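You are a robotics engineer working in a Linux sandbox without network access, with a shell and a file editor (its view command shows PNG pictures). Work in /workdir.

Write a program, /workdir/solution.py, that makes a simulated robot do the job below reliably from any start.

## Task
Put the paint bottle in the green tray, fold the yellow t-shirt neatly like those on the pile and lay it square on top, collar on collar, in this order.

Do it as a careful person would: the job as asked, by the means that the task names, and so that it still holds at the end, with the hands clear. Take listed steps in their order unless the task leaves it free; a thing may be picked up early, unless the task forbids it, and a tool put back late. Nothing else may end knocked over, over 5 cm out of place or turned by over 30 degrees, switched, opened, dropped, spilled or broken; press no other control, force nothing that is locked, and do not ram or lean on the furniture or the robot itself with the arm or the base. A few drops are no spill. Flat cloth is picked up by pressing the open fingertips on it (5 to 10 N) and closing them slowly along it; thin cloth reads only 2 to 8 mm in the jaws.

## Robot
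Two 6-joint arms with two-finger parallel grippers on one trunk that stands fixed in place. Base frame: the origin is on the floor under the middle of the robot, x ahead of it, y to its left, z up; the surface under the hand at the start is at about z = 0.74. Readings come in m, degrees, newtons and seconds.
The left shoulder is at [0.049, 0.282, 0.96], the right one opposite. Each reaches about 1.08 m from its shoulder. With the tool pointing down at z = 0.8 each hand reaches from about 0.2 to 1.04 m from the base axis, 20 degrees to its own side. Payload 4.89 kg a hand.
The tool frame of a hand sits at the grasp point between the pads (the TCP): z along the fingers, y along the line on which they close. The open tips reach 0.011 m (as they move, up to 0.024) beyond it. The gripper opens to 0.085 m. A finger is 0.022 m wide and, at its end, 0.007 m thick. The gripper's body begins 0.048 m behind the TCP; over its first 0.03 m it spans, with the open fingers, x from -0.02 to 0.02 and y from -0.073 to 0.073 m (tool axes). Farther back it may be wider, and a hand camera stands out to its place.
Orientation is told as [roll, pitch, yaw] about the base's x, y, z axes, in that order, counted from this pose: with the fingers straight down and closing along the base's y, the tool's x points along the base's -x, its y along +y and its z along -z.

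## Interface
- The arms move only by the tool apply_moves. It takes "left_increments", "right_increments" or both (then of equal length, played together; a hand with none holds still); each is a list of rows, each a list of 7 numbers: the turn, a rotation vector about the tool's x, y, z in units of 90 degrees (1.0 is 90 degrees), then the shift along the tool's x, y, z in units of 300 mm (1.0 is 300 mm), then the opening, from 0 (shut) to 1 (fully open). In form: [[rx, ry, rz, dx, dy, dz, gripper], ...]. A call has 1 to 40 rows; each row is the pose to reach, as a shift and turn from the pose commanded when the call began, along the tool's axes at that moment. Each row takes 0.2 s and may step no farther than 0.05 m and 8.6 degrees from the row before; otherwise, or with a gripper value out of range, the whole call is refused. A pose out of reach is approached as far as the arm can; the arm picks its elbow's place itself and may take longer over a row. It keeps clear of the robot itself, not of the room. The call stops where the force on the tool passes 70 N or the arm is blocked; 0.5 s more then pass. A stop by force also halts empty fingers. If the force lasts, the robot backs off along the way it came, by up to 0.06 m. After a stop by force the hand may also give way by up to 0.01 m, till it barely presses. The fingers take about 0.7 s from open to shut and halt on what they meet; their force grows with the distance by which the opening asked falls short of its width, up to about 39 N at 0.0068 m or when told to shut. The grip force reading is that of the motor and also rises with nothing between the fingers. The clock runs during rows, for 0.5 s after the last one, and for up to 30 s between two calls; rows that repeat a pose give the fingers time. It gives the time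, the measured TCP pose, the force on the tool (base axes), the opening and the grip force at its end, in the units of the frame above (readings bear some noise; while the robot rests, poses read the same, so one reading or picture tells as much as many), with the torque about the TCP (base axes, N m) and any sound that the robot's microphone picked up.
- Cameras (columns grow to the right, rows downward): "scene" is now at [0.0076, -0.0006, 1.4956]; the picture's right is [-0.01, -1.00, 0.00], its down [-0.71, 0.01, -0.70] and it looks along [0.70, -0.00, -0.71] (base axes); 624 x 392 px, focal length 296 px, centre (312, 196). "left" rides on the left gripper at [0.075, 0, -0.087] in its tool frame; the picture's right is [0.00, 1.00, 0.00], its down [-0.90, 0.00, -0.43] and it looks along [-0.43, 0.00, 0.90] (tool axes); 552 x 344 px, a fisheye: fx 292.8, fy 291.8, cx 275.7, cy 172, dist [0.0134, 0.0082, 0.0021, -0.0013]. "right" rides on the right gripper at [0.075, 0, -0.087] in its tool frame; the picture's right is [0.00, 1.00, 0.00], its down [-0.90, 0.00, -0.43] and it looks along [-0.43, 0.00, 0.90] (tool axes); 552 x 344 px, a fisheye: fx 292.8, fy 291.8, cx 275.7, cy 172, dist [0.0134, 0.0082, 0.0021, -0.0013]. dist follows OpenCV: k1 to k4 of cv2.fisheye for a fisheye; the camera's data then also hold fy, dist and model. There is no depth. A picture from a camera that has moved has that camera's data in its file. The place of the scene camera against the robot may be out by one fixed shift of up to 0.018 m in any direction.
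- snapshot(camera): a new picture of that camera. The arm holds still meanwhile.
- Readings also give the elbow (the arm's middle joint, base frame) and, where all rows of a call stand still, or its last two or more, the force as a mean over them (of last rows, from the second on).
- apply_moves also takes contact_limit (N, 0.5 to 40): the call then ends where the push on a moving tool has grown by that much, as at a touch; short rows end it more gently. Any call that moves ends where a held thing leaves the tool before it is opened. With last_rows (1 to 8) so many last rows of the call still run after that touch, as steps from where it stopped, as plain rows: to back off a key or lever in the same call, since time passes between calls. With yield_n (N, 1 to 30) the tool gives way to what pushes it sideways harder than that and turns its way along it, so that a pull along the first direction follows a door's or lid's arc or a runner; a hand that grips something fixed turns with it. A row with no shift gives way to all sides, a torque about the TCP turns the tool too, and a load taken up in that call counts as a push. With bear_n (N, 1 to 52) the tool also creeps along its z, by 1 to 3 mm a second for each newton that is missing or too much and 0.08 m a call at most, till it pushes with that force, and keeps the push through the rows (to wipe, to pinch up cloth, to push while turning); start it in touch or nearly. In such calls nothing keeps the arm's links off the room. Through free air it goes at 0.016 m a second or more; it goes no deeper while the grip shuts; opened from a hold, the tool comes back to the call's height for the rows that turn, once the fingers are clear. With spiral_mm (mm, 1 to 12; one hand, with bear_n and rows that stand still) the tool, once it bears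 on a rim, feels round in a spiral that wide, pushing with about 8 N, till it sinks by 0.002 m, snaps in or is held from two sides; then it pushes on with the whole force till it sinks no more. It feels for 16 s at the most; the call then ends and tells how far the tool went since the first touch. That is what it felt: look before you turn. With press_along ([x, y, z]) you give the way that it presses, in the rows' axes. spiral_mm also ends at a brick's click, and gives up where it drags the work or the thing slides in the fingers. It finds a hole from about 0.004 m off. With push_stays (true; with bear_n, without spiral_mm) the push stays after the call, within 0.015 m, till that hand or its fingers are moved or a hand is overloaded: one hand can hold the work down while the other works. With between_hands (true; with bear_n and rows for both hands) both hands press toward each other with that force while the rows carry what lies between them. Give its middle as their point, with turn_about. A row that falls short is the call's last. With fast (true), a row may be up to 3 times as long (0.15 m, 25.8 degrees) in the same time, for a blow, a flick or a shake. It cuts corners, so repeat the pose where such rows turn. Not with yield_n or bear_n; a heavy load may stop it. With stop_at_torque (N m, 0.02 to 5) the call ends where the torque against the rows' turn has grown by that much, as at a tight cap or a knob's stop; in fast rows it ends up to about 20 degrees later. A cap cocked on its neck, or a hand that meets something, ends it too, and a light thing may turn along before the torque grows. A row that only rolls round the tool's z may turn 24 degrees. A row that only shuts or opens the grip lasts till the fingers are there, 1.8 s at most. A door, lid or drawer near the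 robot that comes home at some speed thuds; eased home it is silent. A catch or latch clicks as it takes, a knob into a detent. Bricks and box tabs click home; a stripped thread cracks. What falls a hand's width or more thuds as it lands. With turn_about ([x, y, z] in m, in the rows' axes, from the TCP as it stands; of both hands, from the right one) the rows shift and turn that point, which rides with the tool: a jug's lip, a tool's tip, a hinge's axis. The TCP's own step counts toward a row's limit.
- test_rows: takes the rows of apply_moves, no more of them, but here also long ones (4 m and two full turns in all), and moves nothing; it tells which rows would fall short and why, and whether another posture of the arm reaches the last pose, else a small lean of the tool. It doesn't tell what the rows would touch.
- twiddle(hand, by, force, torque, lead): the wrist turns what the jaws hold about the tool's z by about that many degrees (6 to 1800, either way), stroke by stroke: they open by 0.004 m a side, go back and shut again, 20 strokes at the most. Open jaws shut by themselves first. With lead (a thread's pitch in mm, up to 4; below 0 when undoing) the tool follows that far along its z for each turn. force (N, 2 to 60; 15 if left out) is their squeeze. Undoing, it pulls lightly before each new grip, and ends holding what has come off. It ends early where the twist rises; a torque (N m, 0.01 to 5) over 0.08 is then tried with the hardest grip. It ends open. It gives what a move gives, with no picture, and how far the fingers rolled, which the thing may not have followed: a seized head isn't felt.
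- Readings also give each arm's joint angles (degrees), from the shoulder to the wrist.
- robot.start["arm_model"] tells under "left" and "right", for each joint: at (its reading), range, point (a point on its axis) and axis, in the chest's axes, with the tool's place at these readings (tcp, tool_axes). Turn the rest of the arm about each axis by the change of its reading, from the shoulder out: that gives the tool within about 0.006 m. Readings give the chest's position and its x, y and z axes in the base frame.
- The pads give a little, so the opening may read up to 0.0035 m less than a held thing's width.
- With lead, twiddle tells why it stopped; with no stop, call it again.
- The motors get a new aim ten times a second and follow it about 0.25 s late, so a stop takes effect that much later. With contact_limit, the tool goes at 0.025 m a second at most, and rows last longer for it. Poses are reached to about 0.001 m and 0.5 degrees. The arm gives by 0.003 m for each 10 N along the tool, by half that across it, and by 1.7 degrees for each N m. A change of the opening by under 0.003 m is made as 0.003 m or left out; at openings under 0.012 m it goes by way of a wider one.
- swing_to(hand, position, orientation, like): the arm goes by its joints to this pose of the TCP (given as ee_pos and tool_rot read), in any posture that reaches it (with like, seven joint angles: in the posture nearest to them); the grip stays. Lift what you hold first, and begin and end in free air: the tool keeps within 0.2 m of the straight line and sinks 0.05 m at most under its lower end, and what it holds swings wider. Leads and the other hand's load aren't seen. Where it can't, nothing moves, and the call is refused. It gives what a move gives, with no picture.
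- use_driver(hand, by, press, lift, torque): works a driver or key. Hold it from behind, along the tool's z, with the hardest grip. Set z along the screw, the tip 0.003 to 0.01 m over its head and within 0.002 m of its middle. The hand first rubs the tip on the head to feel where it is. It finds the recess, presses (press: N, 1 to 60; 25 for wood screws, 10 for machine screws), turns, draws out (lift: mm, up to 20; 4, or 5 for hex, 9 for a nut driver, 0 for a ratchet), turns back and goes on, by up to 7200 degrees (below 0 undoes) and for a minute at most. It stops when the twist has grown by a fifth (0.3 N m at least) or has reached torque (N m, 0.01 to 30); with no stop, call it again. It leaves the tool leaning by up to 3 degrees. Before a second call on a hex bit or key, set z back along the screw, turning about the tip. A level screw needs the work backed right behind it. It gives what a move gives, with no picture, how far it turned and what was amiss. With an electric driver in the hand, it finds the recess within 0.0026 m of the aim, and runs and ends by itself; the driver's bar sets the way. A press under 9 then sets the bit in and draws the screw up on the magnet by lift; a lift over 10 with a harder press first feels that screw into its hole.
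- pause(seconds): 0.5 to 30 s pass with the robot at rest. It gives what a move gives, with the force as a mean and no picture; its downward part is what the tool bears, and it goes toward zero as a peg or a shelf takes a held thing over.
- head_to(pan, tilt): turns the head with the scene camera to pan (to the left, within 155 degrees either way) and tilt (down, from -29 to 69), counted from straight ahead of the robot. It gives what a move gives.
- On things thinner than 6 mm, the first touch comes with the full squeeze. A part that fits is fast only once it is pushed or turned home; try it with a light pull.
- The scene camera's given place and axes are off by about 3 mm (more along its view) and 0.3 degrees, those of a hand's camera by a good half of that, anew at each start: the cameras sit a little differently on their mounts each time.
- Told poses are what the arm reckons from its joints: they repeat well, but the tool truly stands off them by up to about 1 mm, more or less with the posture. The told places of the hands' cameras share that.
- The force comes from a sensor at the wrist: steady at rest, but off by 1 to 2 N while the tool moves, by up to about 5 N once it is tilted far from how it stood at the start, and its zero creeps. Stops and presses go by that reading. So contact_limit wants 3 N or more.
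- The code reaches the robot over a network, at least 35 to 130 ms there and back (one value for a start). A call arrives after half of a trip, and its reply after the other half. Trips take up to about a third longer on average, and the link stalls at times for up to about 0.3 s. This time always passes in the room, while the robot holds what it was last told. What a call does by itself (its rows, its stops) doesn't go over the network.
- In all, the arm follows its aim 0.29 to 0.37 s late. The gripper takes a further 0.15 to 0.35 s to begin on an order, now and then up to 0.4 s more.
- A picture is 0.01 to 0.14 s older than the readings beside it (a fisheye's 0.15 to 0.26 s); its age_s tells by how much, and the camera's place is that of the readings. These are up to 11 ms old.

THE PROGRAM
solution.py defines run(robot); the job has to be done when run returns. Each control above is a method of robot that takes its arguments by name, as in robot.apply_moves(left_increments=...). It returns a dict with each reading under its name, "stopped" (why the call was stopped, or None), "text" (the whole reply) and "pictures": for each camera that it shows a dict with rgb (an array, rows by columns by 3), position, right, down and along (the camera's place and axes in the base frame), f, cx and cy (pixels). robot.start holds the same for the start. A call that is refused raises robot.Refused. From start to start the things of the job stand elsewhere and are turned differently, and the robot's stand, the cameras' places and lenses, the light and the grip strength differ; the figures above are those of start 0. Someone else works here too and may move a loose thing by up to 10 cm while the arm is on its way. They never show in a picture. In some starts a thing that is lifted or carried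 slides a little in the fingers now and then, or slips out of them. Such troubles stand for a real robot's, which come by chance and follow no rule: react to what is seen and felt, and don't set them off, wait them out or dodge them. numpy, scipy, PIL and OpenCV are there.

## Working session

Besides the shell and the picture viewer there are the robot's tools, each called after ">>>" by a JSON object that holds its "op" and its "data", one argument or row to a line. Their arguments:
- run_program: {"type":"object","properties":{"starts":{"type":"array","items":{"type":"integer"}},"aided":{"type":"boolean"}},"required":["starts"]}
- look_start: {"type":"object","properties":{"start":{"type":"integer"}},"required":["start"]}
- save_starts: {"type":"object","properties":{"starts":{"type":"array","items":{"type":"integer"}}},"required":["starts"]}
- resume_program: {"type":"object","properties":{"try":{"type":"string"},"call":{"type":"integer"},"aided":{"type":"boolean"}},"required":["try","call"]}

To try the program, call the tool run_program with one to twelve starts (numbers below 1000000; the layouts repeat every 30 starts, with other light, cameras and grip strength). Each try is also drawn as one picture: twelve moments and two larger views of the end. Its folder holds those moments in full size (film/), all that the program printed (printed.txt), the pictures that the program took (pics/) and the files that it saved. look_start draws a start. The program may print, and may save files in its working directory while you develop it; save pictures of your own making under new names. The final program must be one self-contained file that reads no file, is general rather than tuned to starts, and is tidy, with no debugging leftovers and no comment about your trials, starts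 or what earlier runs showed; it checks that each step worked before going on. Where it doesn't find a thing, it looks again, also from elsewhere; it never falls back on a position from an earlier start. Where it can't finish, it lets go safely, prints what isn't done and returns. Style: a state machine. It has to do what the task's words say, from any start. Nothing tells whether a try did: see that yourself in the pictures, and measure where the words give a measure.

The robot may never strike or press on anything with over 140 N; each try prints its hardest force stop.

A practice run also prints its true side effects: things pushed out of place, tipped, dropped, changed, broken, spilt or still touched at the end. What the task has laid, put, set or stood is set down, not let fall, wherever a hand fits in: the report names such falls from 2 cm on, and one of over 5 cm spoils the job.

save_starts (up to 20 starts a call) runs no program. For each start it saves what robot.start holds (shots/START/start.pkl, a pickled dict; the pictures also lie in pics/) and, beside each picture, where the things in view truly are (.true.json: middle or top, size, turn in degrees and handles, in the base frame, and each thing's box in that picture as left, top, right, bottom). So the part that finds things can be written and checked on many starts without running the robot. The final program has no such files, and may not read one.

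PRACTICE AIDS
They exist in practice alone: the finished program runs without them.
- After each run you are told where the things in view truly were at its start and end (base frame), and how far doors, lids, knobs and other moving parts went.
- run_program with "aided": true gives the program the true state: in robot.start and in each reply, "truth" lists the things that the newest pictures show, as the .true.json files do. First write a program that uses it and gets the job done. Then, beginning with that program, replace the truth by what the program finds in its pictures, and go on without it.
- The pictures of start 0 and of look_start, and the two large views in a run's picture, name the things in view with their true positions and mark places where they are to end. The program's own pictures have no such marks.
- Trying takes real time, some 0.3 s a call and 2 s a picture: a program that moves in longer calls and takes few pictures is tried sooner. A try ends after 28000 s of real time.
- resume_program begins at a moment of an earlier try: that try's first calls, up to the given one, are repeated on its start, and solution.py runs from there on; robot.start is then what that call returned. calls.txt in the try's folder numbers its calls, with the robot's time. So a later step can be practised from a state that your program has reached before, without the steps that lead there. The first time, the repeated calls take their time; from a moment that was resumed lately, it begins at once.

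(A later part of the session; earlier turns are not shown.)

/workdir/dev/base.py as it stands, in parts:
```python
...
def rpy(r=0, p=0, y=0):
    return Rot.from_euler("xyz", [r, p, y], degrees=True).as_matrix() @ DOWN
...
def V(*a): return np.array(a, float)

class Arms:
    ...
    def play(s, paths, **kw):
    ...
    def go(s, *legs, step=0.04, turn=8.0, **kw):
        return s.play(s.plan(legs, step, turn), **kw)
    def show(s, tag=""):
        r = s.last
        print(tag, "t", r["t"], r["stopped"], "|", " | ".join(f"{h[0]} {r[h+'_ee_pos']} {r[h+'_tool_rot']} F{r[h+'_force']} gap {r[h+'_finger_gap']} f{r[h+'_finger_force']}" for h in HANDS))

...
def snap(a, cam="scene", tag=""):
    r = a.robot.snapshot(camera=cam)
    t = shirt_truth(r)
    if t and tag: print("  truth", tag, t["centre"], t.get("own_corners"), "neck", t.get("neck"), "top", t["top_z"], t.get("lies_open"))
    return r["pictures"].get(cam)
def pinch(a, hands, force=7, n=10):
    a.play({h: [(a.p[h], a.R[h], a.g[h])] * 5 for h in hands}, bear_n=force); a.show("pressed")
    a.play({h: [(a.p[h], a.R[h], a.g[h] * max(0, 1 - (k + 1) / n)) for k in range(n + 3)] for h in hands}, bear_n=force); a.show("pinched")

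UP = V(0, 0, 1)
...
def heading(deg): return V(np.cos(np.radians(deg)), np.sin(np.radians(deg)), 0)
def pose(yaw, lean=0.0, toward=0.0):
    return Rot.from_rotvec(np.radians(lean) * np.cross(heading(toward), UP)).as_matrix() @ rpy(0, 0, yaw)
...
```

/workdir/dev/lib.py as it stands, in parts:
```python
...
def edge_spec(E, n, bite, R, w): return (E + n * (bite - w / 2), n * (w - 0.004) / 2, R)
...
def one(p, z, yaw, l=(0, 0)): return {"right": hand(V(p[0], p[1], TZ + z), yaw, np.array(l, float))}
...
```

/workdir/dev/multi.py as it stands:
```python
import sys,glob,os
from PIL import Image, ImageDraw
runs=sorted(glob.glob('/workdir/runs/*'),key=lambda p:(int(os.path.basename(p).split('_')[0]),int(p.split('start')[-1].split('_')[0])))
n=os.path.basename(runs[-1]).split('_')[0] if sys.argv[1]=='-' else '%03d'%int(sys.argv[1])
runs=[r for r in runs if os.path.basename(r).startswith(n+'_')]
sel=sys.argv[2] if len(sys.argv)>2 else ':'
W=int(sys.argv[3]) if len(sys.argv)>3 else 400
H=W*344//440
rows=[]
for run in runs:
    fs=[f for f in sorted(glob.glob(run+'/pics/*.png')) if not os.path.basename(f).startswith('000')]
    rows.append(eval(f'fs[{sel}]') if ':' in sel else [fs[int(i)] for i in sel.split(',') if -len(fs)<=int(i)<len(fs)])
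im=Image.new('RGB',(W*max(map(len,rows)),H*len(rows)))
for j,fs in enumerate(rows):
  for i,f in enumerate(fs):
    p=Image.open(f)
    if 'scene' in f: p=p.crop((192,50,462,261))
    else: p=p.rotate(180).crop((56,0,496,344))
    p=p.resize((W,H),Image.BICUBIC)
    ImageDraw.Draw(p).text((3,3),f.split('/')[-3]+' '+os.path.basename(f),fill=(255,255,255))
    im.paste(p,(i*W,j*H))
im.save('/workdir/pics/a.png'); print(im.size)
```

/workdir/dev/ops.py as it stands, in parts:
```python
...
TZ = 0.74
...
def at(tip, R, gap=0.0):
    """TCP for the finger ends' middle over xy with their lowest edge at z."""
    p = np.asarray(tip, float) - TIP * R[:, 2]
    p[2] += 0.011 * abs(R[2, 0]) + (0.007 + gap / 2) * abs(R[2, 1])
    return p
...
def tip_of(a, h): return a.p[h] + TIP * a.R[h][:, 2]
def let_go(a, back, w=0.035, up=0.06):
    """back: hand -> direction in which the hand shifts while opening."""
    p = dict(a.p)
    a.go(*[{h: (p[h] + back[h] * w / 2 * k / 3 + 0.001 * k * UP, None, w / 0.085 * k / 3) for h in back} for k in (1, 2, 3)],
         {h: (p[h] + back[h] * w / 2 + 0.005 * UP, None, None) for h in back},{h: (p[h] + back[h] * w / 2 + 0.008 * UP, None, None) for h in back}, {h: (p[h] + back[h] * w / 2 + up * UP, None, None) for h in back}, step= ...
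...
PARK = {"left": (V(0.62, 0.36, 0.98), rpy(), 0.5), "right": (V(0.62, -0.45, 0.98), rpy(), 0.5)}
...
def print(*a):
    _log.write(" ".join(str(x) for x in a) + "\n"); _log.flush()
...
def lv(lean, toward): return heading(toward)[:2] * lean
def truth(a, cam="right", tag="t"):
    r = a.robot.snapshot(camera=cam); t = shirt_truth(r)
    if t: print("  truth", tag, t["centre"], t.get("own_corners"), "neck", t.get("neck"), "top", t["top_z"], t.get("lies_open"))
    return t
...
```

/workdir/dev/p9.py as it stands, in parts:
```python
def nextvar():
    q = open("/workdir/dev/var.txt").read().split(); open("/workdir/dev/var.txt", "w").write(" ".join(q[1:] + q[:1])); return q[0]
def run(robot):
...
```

>>> {"op": "run_program", "data": {
  "starts": [544,574,604,634,664,694],
  "aided": true
}}

```text
start 544: the program ran to its end; ended at 76 s after 26 calls; force stops 0; side effects: none; picture: runs/015_start544/film.png
truly, at the start (base frame, m): paint bottle middle [0.827, -0.309, 0.79], turned -105.0 degrees; green tray inside top [0.765, 0.2, 0.744], turned -85.0 degrees; yellow t-shirt middle [0.849, -0.075, 0.742], its own corners (two of the hem, then the upper outer ends) [[0.666, 0.059, 0.742], [0.666, -0.21, 0.745], [0.936, -0.285, 0.743], [0.937, 0.134, 0.743]], the middle of its top edge [1.01, -0.075, 0.742], 100% lying open; green tray middle [0.765, 0.2, 0.75], turned -85.0 degrees; folded yellow t-shirt middle [0.808, -0.48, 0.77], turned -92.0 degrees; folded yellow t-shirt middle [0.804, -0.48, 0.75], turned -95.0 degrees
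truly, at the end (base frame, m): paint bottle middle [0.765, 0.2, 0.794], turned -73.0 degrees; green tray inside top [0.765, 0.2, 0.744], turned -85.0 degrees; yellow t-shirt middle [0.805, -0.485, 0.8], its own corners (two of the hem, then the upper outer ends) [[0.837, -0.419, 0.782], [0.845, -0.494, 0.782], [0.835, -0.463, 0.807], [0.81, -0.545, 0.792]], the middle of its top edge [0.882, -0.509, 0.817], 25% lying open; folded yellow t-shirt middle [0.808, -0.48, 0.77], turned -92.0 degrees; folded yellow t-shirt middle [0.804, -0.48, 0.75], turned -95.0 degrees; green tray middle [0.765, 0.2, 0.75], turned -85.0 degrees; paint pot strip middle [0.81, 0.65, 0.748], turned -12.0 degrees

start 574: the program ran to its end; ended at 84 s after 26 calls; force stops 0; side effects: none; picture: runs/015_start574/film.png
truly, at the start (base frame, m): paint bottle middle [0.827, -0.309, 0.79], turned -105.0 degrees; green tray inside top [0.765, 0.2, 0.744], turned -85.0 degrees; yellow t-shirt middle [0.849, -0.075, 0.742], its own corners (two of the hem, then the upper outer ends) [[0.666, 0.059, 0.742], [0.666, -0.21, 0.745], [0.936, -0.285, 0.743], [0.937, 0.134, 0.743]], the middle of its top edge [1.01, -0.075, 0.742], 100% lying open; green tray middle [0.765, 0.2, 0.75], turned -85.0 degrees; folded yellow t-shirt middle [0.808, -0.48, 0.77], turned -92.0 degrees; folded yellow t-shirt middle [0.804, -0.48, 0.75], turned -95.0 degrees
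truly, at the end (base frame, m): paint bottle middle [0.764, 0.201, 0.794], turned -73.0 degrees; green tray inside top [0.765, 0.2, 0.744], turned -85.0 degrees; yellow t-shirt middle [0.814, -0.503, 0.793], its own corners (two of the hem, then the upper outer ends) [[0.881, -0.451, 0.788], [0.836, -0.535, 0.782], [0.9, -0.551, 0.76], [0.838, -0.547, 0.797]], the middle of its top edge [0.886, -0.52, 0.782], 29% lying open; folded yellow t-shirt middle [0.808, -0.48, 0.77], turned -92.0 degrees; folded yellow t-shirt middle [0.804, -0.48, 0.75], turned -95.0 degrees; green tray middle [0.765, 0.2, 0.75], turned -85.0 degrees; paint pot strip middle [0.81, 0.65, 0.748], turned -12.0 degrees

start 604: the program ran to its end; ended at 81 s after 26 calls; force stops 0; side effects: none; picture: runs/015_start604/film.png
truly, at the start (base frame, m): paint bottle middle [0.827, -0.309, 0.79], turned -105.0 degrees; green tray inside top [0.765, 0.2, 0.744], turned -85.0 degrees; yellow t-shirt middle [0.849, -0.075, 0.742], its own corners (two of the hem, then the upper outer ends) [[0.666, 0.059, 0.742], [0.666, -0.21, 0.745], [0.936, -0.285, 0.743], [0.937, 0.134, 0.743]], the middle of its top edge [1.01, -0.075, 0.742], 100% lying open; folded yellow t-shirt middle [0.808, -0.48, 0.77], turned -92.0 degrees; green tray middle [0.765, 0.2, 0.75], turned -85.0 degrees; folded yellow t-shirt middle [0.804, -0.48, 0.75], turned -95.0 degrees
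truly, at the end (base frame, m): paint bottle middle [0.765, 0.201, 0.794], turned -75.0 degrees; green tray inside top [0.765, 0.2, 0.744], turned -85.0 degrees; yellow t-shirt middle [0.821, -0.499, 0.795], its own corners (two of the hem, then the upper outer ends) [[0.863, -0.461, 0.797], [0.827, -0.512, 0.782], [0.919, -0.533, 0.747], [0.834, -0.545, 0.79]], the middle of its top edge [0.896, -0.486, 0.789], 29% lying open; folded yellow t-shirt middle [0.808, -0.48, 0.77], turned -92.0 degrees; folded yellow t-shirt middle [0.804, -0.48, 0.75], turned -95.0 degrees; green tray middle [0.765, 0.2, 0.75], turned -85.0 degrees; paint pot strip middle [0.81, 0.65, 0.748], turned -12.0 degrees

start 634: the program ran to its end; ended at 76 s after 26 calls; force stops 0; side effects: none; picture: runs/015_start634/film.png
truly, at the start (base frame, m): paint bottle middle [0.827, -0.309, 0.79], turned -105.0 degrees; green tray inside top [0.765, 0.2, 0.744], turned -85.0 degrees; yellow t-shirt middle [0.849, -0.075, 0.742], its own corners (two of the hem, then the upper outer ends) [[0.666, 0.059, 0.742], [0.666, -0.21, 0.745], [0.936, -0.285, 0.743], [0.937, 0.134, 0.743]], the middle of its top edge [1.01, -0.075, 0.742], 100% lying open; folded yellow t-shirt middle [0.808, -0.48, 0.77], turned -92.0 degrees; folded yellow t-shirt middle [0.804, -0.48, 0.75], turned -95.0 degrees; green tray middle [0.765, 0.2, 0.75], turned -85.0 degrees
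truly, at the end (base frame, m): paint bottle middle [0.765, 0.201, 0.794], turned -72.0 degrees; green tray inside top [0.765, 0.2, 0.744], turned -85.0 degrees; yellow t-shirt middle [0.809, -0.495, 0.798], its own corners (two of the hem, then the upper outer ends) [[0.888, -0.425, 0.788], [0.841, -0.52, 0.782], [0.842, -0.484, 0.805], [0.816, -0.557, 0.793]], the middle of its top edge [0.886, -0.511, 0.795], 27% lying open; folded yellow t-shirt middle [0.808, -0.48, 0.77], turned -92.0 degrees; folded yellow t-shirt middle [0.804, -0.48, 0.75], turned -95.0 degrees; green tray middle [0.765, 0.2, 0.75], turned -85.0 degrees; paint pot strip middle [0.81, 0.65, 0.748], turned -12.0 degrees

start 664: the program ran to its end; ended at 111 s after 36 calls; force stops 0; side effects: none; picture: runs/015_start664/film.png
truly, at the start (base frame, m): paint bottle middle [0.827, -0.309, 0.79], turned -105.0 degrees; green tray inside top [0.765, 0.2, 0.744], turned -85.0 degrees; yellow t-shirt middle [0.849, -0.075, 0.742], its own corners (two of the hem, then the upper outer ends) [[0.666, 0.059, 0.742], [0.666, -0.21, 0.745], [0.936, -0.285, 0.743], [0.937, 0.134, 0.743]], the middle of its top edge [1.01, -0.075, 0.742], 100% lying open; green tray middle [0.765, 0.2, 0.75], turned -85.0 degrees; folded yellow t-shirt middle [0.808, -0.48, 0.77], turned -92.0 degrees; folded yellow t-shirt middle [0.804, -0.48, 0.75], turned -95.0 degrees
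truly, at the end (base frame, m): paint bottle middle [0.765, 0.2, 0.794], turned -72.0 degrees; green tray inside top [0.765, 0.2, 0.744], turned -85.0 degrees; yellow t-shirt middle [0.828, -0.475, 0.799], its own corners (two of the hem, then the upper outer ends) [[0.88, -0.405, 0.784], [0.884, -0.549, 0.79], [0.892, -0.47, 0.788], [0.882, -0.45, 0.781]], the middle of its top edge [0.903, -0.503, 0.777], 27% lying open; folded yellow t-shirt middle [0.808, -0.48, 0.77], turned -92.0 degrees; folded yellow t-shirt middle [0.804, -0.48, 0.75], turned -95.0 degrees; green tray middle [0.765, 0.2, 0.75], turned -85.0 degrees; paint pot strip middle [0.81, 0.65, 0.748], turned -12.0 degrees

start 694: the program ran to its end; ended at 106 s after 36 calls; force stops 0; side effects: none; picture: runs/015_start694/film.png
truly, at the start (base frame, m): paint bottle middle [0.827, -0.309, 0.79], turned -105.0 degrees; green tray inside top [0.765, 0.2, 0.744], turned -85.0 degrees; yellow t-shirt middle [0.849, -0.075, 0.742], its own corners (two of the hem, then the upper outer ends) [[0.666, 0.059, 0.742], [0.666, -0.21, 0.745], [0.936, -0.285, 0.743], [0.937, 0.134, 0.743]], the middle of its top edge [1.01, -0.075, 0.742], 100% lying open; folded yellow t-shirt middle [0.808, -0.48, 0.77], turned -92.0 degrees; folded yellow t-shirt middle [0.804, -0.48, 0.75], turned -95.0 degrees; green tray middle [0.765, 0.2, 0.75], turned -85.0 degrees
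truly, at the end (base frame, m): paint bottle middle [0.764, 0.201, 0.794], turned -72.0 degrees; green tray inside top [0.765, 0.2, 0.744], turned -85.0 degrees; yellow t-shirt middle [0.821, -0.49, 0.796], its own corners (two of the hem, then the upper outer ends) [[0.905, -0.438, 0.789], [0.899, -0.536, 0.788], [0.86, -0.461, 0.803], [0.869, -0.506, 0.787]], the middle of its top edge [0.9, -0.467, 0.806], 27% lying open; folded yellow t-shirt middle [0.808, -0.48, 0.77], turned -92.0 degrees; folded yellow t-shirt middle [0.804, -0.48, 0.75], turned -95.0 degrees; green tray middle [0.765, 0.2, 0.75], turned -85.0 degrees; paint pot strip middle [0.81, 0.65, 0.748], turned -12.0 degrees
```

```bash
cd /workdir; python3 dev/multi.py - 1: 250; grep -h -E "^(strip|packet|  truth)" runs/015_*/log.txt | cut -c1-200; grep -h "^pinched" runs/015_*/log.txt | sed -E 's/\[[^]]*\]//g'
```

```text
(2000, 1170)
  truth strip [0.828, -0.162, 0.748] [[0.643, -0.132, 0.742], [0.654, -0.21, 0.742], [0.923, -0.132, 0.745], [0.905, -0.222, 0.741]] neck [0.986, -0.155, 0.742] top 0.771 0.52
strip x 0.643 0.99 y -0.237 -0.082
  truth end [0.805, -0.485, 0.8] [[0.837, -0.419, 0.782], [0.845, -0.494, 0.782], [0.835, -0.463, 0.807], [0.81, -0.545, 0.792]] neck [0.882, -0.509, 0.817] top 0.837 0.25
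  truth strip [0.83, -0.165, 0.748] [[0.647, -0.143, 0.741], [0.656, -0.216, 0.742], [0.925, -0.145, 0.745], [0.912, -0.224, 0.741]] neck [0.988, -0.158, 0.742] top 0.774 0.54
strip x 0.646 0.975 y -0.247 -0.087
  truth end [0.814, -0.503, 0.793] [[0.881, -0.451, 0.788], [0.836, -0.535, 0.782], [0.9, -0.551, 0.76], [0.838, -0.547, 0.797]] neck [0.886, -0.52, 0.782] top 0.822 0.29
  truth strip [0.831, -0.16, 0.748] [[0.65, -0.144, 0.742], [0.654, -0.206, 0.741], [0.923, -0.137, 0.745], [0.914, -0.22, 0.741]] neck [0.989, -0.153, 0.742] top 0.77 0.55
strip x 0.644 0.991 y -0.235 -0.079
  truth end [0.821, -0.499, 0.795] [[0.863, -0.461, 0.797], [0.827, -0.512, 0.782], [0.919, -0.533, 0.747], [0.834, -0.545, 0.79]] neck [0.896, -0.486, 0.789] top 0.826 0.29
  truth strip [0.83, -0.162, 0.748] [[0.648, -0.14, 0.741], [0.654, -0.204, 0.742], [0.927, -0.143, 0.745], [0.912, -0.217, 0.741]] neck [0.988, -0.155, 0.742] top 0.772 0.55
strip x 0.643 0.997 y -0.242 -0.08
  truth end [0.809, -0.495, 0.798] [[0.888, -0.425, 0.788], [0.841, -0.52, 0.782], [0.842, -0.484, 0.805], [0.816, -0.557, 0.793]] neck [0.886, -0.511, 0.795] top 0.833 0.27
  truth strip [0.828, -0.095, 0.747] [[0.645, -0.064, 0.742], [0.652, -0.144, 0.742], [0.912, -0.042, 0.75], [0.91, -0.16, 0.741]] neck [0.987, -0.086, 0.742] top 0.77 0.51
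strip x 0.644 0.993 y -0.171 -0.011
  truth packet [0.748, -0.141, 0.753] [[0.795, -0.056, 0.756], [0.809, -0.229, 0.75], [0.8, -0.117, 0.754], [0.805, -0.161, 0.744]] neck [0.837, -0.13, 0.742] top 0.779 0.32
packet x 0.661 0.85 y -0.242 -0.039
  truth end [0.828, -0.475, 0.799] [[0.88, -0.405, 0.784], [0.884, -0.549, 0.79], [0.892, -0.47, 0.788], [0.882, -0.45, 0.781]] neck [0.903, -0.503, 0.777] top 0.833 0.27
  truth strip [0.829, -0.1, 0.747] [[0.645, -0.075, 0.742], [0.654, -0.154, 0.741], [0.911, -0.052, 0.746], [0.909, -0.168, 0.742]] neck [0.988, -0.093, 0.742] top 0.768 0.53
strip x 0.646 0.996 y -0.181 -0.022
  truth packet [0.74, -0.141, 0.755] [[0.82, -0.08, 0.751], [0.793, -0.213, 0.748], [0.788, -0.121, 0.758], [0.787, -0.163, 0.748]] neck [0.828, -0.128, 0.742] top 0.774 0.3
packet x 0.656 0.84 y -0.232 -0.05
  truth end [0.821, -0.49, 0.796] [[0.905, -0.438, 0.789], [0.899, -0.536, 0.788], [0.86, -0.461, 0.803], [0.869, -0.506, 0.787]] neck [0.9, -0.467, 0.806] top 0.828 0.27
pinched t 26.1 None | l   F gap 0.0058 f3.5 | r   F gap 0.0047 f3.9
pinched t 53.0 None | l   F gap 0.0853 f0.1 | r   F gap 0.0076 f17.5
pinched t 28.0 None | l   F gap 0.0032 f32.7 | r   F gap 0.0047 f4.4
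pinched t 60.5 None | l   F gap 0.0853 f0.1 | r   F gap 0.0085 f10.9
pinched t 27.5 None | l   F gap 0.0048 f6.2 | r   F gap 0.0033 f41.9
pinched t 57.6 None | l   F gap 0.0852 f0.0 | r   F gap 0.0075 f18.4
pinched t 23.6 None | l   F gap 0.0035 f24.2 | r   F gap 0.0035 f24.2
pinched t 53.6 None | l   F gap 0.0847 f0.1 | r   F gap 0.008 f5.2
pinched t 28.6 None | l   F gap 0.0052 f4.0 | r   F gap 0.0036 f31.6
pinched t 63.5 None | l   F gap 0.006 f4.4 | r   F gap 0.0068 f5.9
pinched t 88.1 None | l   F gap 0.0852 f0.0 | r   F gap 0.0072 f5.0
pinched t 25.8 None | l   F gap 0.0053 f3.7 | r   F gap 0.006 f4.5
pinched t 57.5 None | l   F gap 0.0084 f8.4 | r   F gap 0.0076 f10.5
pinched t 83.7 None | l   F gap 0.0852 f0.0 | r   F gap 0.0084 f14.3
```

View /workdir/pics/a.png

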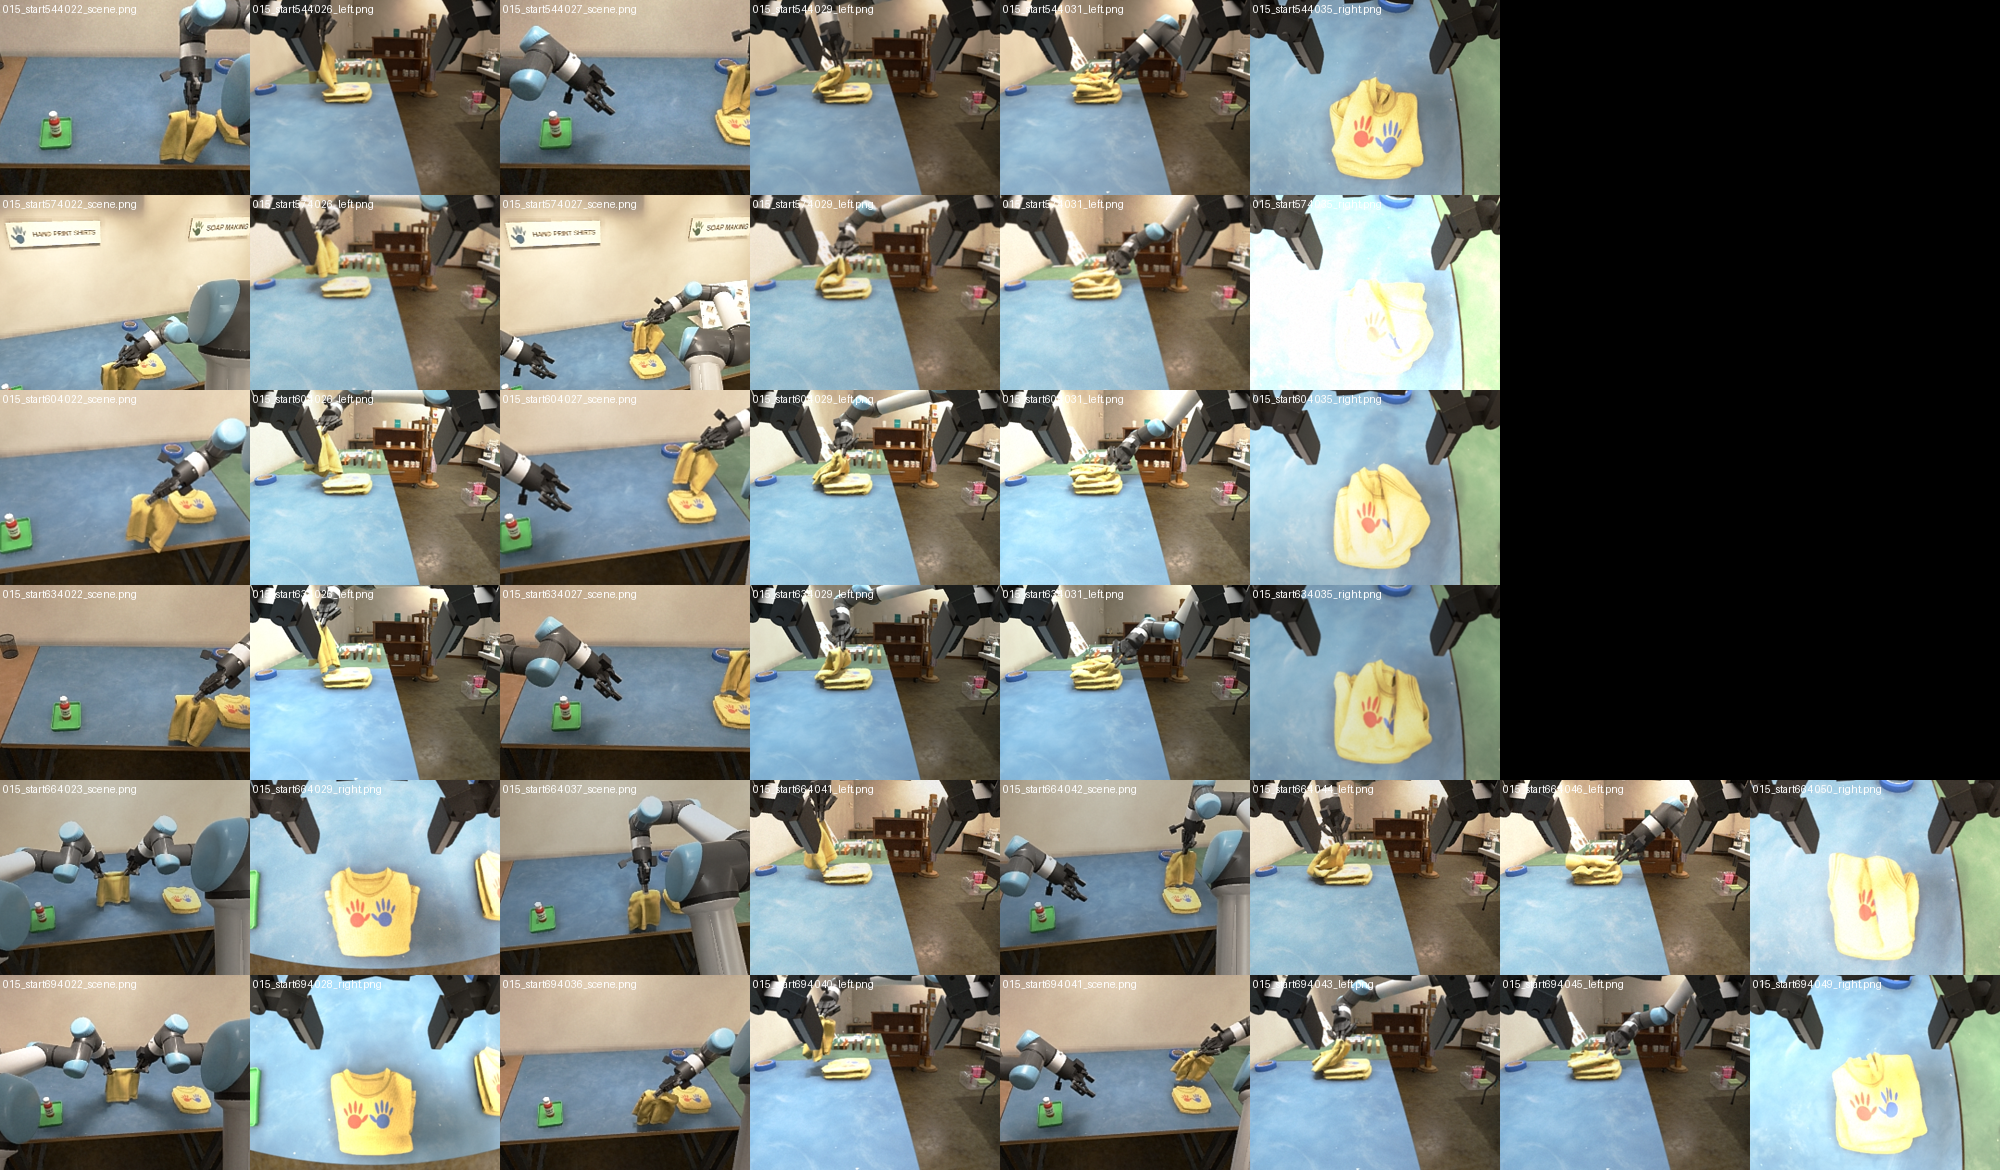

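```bash
cd /workdir
cat > dev/p11.py <<'E'
def nextvar():
    q = open("/workdir/dev/var.txt").read().split(); open("/workdir/dev/var.txt", "w").write(" ".join(q[1:] + q[:1])); return q[0]
def peek(a, P, tag, z=0.752):
    a.go({"right": (a.p["right"] + V(-0.01, 0, 0.08), None, None)}, {"right": (V(P[0] - 0.03, P[1], 0.96), rpy(0, -14, 0), 1)}); return truth(a, "right", tag)
def run(robot):
    a = Arms(robot); var = nextvar(); print("var", var); t0 = time.time()
    C = V(0.808, -0.48, 0.78); psi = -2; d = heading(psi); l = heading(psi + 90)
    xf = 0.657; ym = -0.141
    watch = {"left": (V(0.85, 0.0, 0.95), pose(-90, 45, -90), 1)}
    def o(p, z, yaw=0, t=15): return one(p, z, 90 + yaw, lv(t, yaw))
    if var == "P":
        R = pose(0, 20, 0); c = V(xf + 0.095, ym, TZ)
        def P(c, up): return at(V(c[0], c[1], TZ + up), R) + 0.013 * R[:, 2]
        a.go({"right": (P(c, 0.06), R, 1)}, {"right": (P(c, 0.02), R, 1)}, {"right": (P(c, 0.006), R, 1)})
        a.play({"right": [(a.p["right"], a.R["right"], 1)] * 3}, bear_n=4); a.show("pressed")
        p = a.p["right"].copy(); G = C + 0.205 * d
        a.go({"right": (p + V(G[0] - c[0], -0.1, 0), None, None)}, step=0.02, bear_n=4); a.show("slid"); snap(a, "right")
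        p = a.p["right"].copy()
        a.go({"right": (p + V(0, G[1] - c[1] + 0.1, 0), None, None)}, step=0.02, bear_n=4); a.show("slid"); snap(a, "right")
        t = peek(a, G, "behind"); N = V(*t["neck"]); E = N - 0.172 * d
        pinch(a, {"right": edge_spec(V(E[0], t["centre"][1], 0), d, 0.028, pose(90 + psi, 6, psi), 0.042)}, w=0.042)
        T = tip_of(a, "right")
        a.go(o(T, 0.03, psi), o(T, 0.06, psi), o(T - 0.02 * d, 0.085, psi), step=0.02)
    else:
        pinch(a, {"right": edge_spec(V(xf, ym, 0), V(1, 0, 0), 0.028, pose(90), 0.048)}, w=0.048)
        T = tip_of(a, "right"); b = 0.115; O = T + V(b, 0, 0); legs = [o(T, 0.025, 0, 0)]
        a.go(o(T, 0.025, 0, 0)); R0 = a.R["right"]
        def q(p, z, hd, t=0): return one(p, z, hd - 180 - 90, lv(t, hd - 180))
    if var == "P":
        a.go(watch); snap(a, "left"); snap(a, "right")
        a.go(o(C + 0.06 * d, 0.09, psi), o(C + 0.0 * d, 0.08, psi), step=0.02); snap(a, "left")
        a.go(o(C - 0.045 * d, 0.07, psi, 25), o(C - 0.068 * d, 0.06, psi, 40), step=0.02); snap(a, "left")
    let_go(a, {"right": -1.3 * d + 0.6 * UP}, w=0.04)
    a.go({"right": (C + V(0.02, 0, 0.22), rpy(0, 5, 0), 1), "left": PARK["left"]}); truth(a, "right", "end")
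    print("real", time.time() - t0)
E
cat dev/base.py dev/ops.py dev/lib.py dev/p11.py > solution.py; echo "P" > dev/var.txt; python3 dev/fake.py 364
```

```text
start 364
  call 10 line [282, 61, 34] clear (0.008, 12) stretch {'left': (0.733, 12)}
  call 11 line [283, 61, 34] clear (0.025, 0) stretch {'right': (0.685, 0)}
  t 36.399999999999984
```

>>> {"op": "resume_program", "data": {
  "try": "011_start424",
  "call": 18,
  "aided": true
}}

```text
start 424: the program ran to its end; ended at 114 s after 22 calls; force stops 1, the hardest at 70 N; side effects: none; picture: runs/016_start424/film.png
truly, at the start (base frame, m): paint bottle middle [0.827, -0.309, 0.79], turned -105.0 degrees; green tray inside top [0.765, 0.2, 0.744], turned -85.0 degrees; yellow t-shirt middle [0.849, -0.075, 0.742], its own corners (two of the hem, then the upper outer ends) [[0.666, 0.059, 0.742], [0.666, -0.21, 0.745], [0.936, -0.285, 0.743], [0.937, 0.134, 0.743]], the middle of its top edge [1.01, -0.075, 0.742], 100% lying open; folded yellow t-shirt middle [0.808, -0.48, 0.77], turned -92.0 degrees; folded yellow t-shirt middle [0.804, -0.48, 0.75], turned -95.0 degrees; green tray middle [0.765, 0.2, 0.75], turned -85.0 degrees
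truly, at the end (base frame, m): paint bottle middle [0.764, 0.201, 0.794], turned -72.0 degrees; green tray inside top [0.765, 0.2, 0.744], turned -85.0 degrees; yellow t-shirt middle [0.833, -0.469, 0.791], its own corners (two of the hem, then the upper outer ends) [[0.908, -0.409, 0.771], [0.917, -0.525, 0.764], [0.887, -0.448, 0.792], [0.878, -0.48, 0.785]], the middle of its top edge [0.904, -0.453, 0.806], 27% lying open; folded yellow t-shirt middle [0.802, -0.484, 0.77], turned -91.0 degrees; folded yellow t-shirt middle [0.811, -0.481, 0.75], turned -94.0 degrees; green tray middle [0.765, 0.2, 0.75], turned -85.0 degrees; paint pot strip middle [0.81, 0.65, 0.748], turned -12.0 degrees
```

```bash
cd /workdir; python3 dev/multi.py - : 280; cat $(ls -d runs/* | tail -1)/log.txt | sed -E 's/\| l .*\| r/| r/' | cut -c1-220
```

```text
(2520, 218)
var P
pressed t 81.7 None | r [0.7489, -0.1405, 0.762] [-0.3, -20.3, -0.1] F[0.2, -0.5, 3.3] gap 0.0853 f0.1
slid t 85.3 None | r [1.0066, -0.2404, 0.7665] [-0.3, -20.0, 0.0] F[-1.2, -0.6, -0.4] gap 0.0853 f0.4
slid t 88.8 None | r [1.01, -0.4867, 0.7596] [-0.2, -20.2, -0.1] F[-0.4, 1.3, 3.6] gap 0.086 f1.5
  truth behind [0.98, -0.467, 0.753] [[1.048, -0.407, 0.745], [1.041, -0.533, 0.748], [1.039, -0.451, 0.749], [1.015, -0.473, 0.748]] neck [1.073, -0.45, 0.742] top 0.779 0.31
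pressed t 95.9 None | r [0.9072, -0.4675, 0.8005] [-5.9, -0.1, 87.3] F[-0.4, -0.5, 3.1] gap 0.0428 f0.0
pinched t 98.7 None | r [0.9249, -0.4687, 0.7943] [-6.0, -0.3, 87.4] F[-1.1, -0.4, 1.4] gap 0.0015 f29.0
  truth end [0.833, -0.469, 0.791] [[0.908, -0.409, 0.771], [0.917, -0.525, 0.764], [0.887, -0.448, 0.792], [0.878, -0.48, 0.785]] neck [0.904, -0.453, 0.806] top 0.82 0.27
real 229.00595474243164
```

View /workdir/pics/a.png

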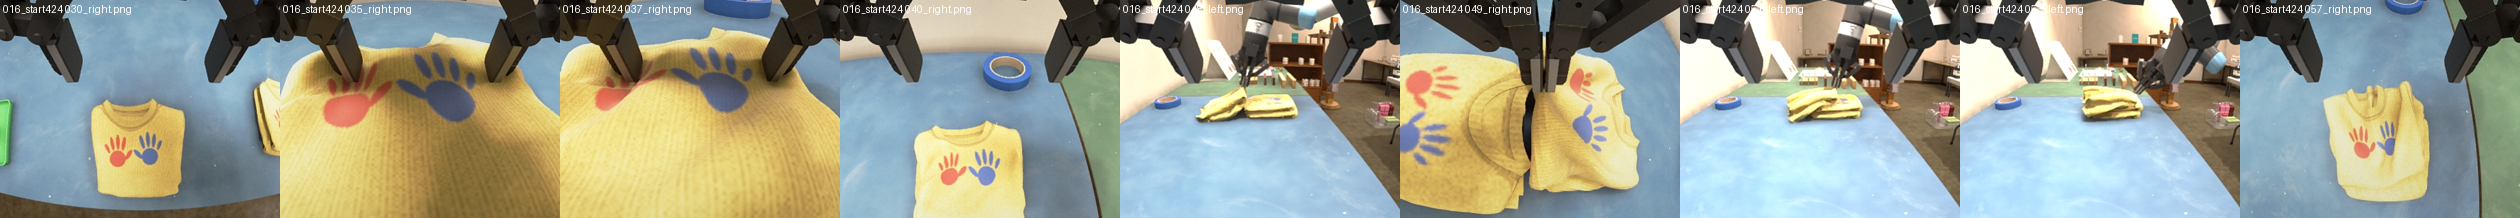

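```bash
cd /workdir; python3 - <<'E'
from PIL import Image
R='/workdir/runs/016_start424/pics/'
im=Image.new('RGB',(4*480,400))
for i,f in enumerate(['048_left','052_left','054_left']): 
    import glob
fs=sorted(glob.glob(R+'*left.png'))
for i,f in enumerate(fs[-3:]): im.paste(Image.open(f).rotate(180).crop((130,80,370,280)).resize((480,400),Image.BICUBIC),(480*i,0))
im.paste(Image.open(sorted(glob.glob(R+'*right.png'))[-1]).rotate(180).crop((150,110,402,320)).resize((480,400),Image.BICUBIC),(1440,0))
im.save('/workdir/pics/a.png')
E
```

```text
(no output)
```

View /workdir/pics/a.png

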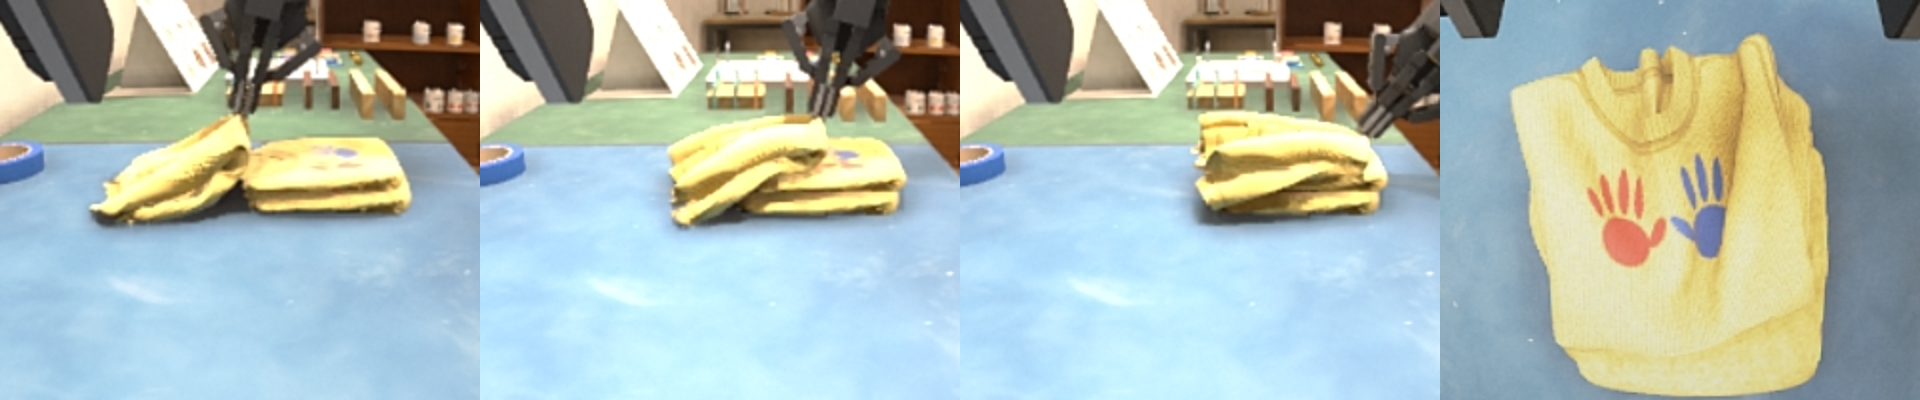

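```bash
cd /workdir; python3 - <<'E'
from PIL import Image
import glob, numpy as np
fs=sorted(glob.glob('/workdir/runs/015_start574/pics/*right.png'))+sorted(glob.glob('/workdir/runs/015_start664/pics/*right.png'))[-1:]
im=Image.new('RGB',(552*len(fs),344))
for i,f in enumerate(fs): im.paste(Image.open(f).rotate(180),(552*i,0))
im.save('/workdir/pics/a.png')
for f in sorted(glob.glob('/workdir/runs/01[0-6]*/pics/*right.png')):
    g=np.array(Image.open(f).convert('RGB')); s=(g.min(2)>250).mean(); s2=(g.max(2)>253).mean()
    if s2>0.12: print(f[14:],round(g.mean()),round(s,2),round(s2,2))
E
cat runs/015_start574/pics/035_right.json | head -50 | tr -d '\n ' | cut -c1-700
```

```text
010_start124/pics/000_right.png 132 0.0 0.12
010_start214/pics/043_right.png 166 0.0 0.13
011_start364/pics/000_right.png 146 0.01 0.12
011_start364/pics/014_right.png 180 0.01 0.18
011_start364/pics/027_right.png 187 0.02 0.27
011_start364/pics/039_right.png 184 0.01 0.16
011_start454/pics/000_right.png 142 0.0 0.14
015_start544/pics/014_right.png 170 0.0 0.15
015_start574/pics/000_right.png 187 0.15 0.43
015_start574/pics/014_right.png 212 0.08 0.59
015_start574/pics/035_right.png 218 0.22 0.62
015_start604/pics/000_right.png 151 0.0 0.14
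015_start664/pics/000_right.png 170 0.07 0.16
015_start694/pics/000_right.png 168 0.09 0.24
015_start694/pics/014_right.png 166 0.0 0.12
015_start694/pics/028_right.png 172 0.01 0.19
015_start694/pics/049_right.png 184 0.01 0.3
{"position":[0.7645,-0.4773,1.0929],"right":[-0.003,1.0,-0.0066],"down":[0.9406,0.005,0.3396],"along":[0.3396,-0.0051,-0.9405],"f":292.8,"cx":275.7,"cy":172.0,"fy":291.8,"dist":[0.0134,0.0082,0.0021,-0.0013],"model":"fisheye","age_s":0.181}
```

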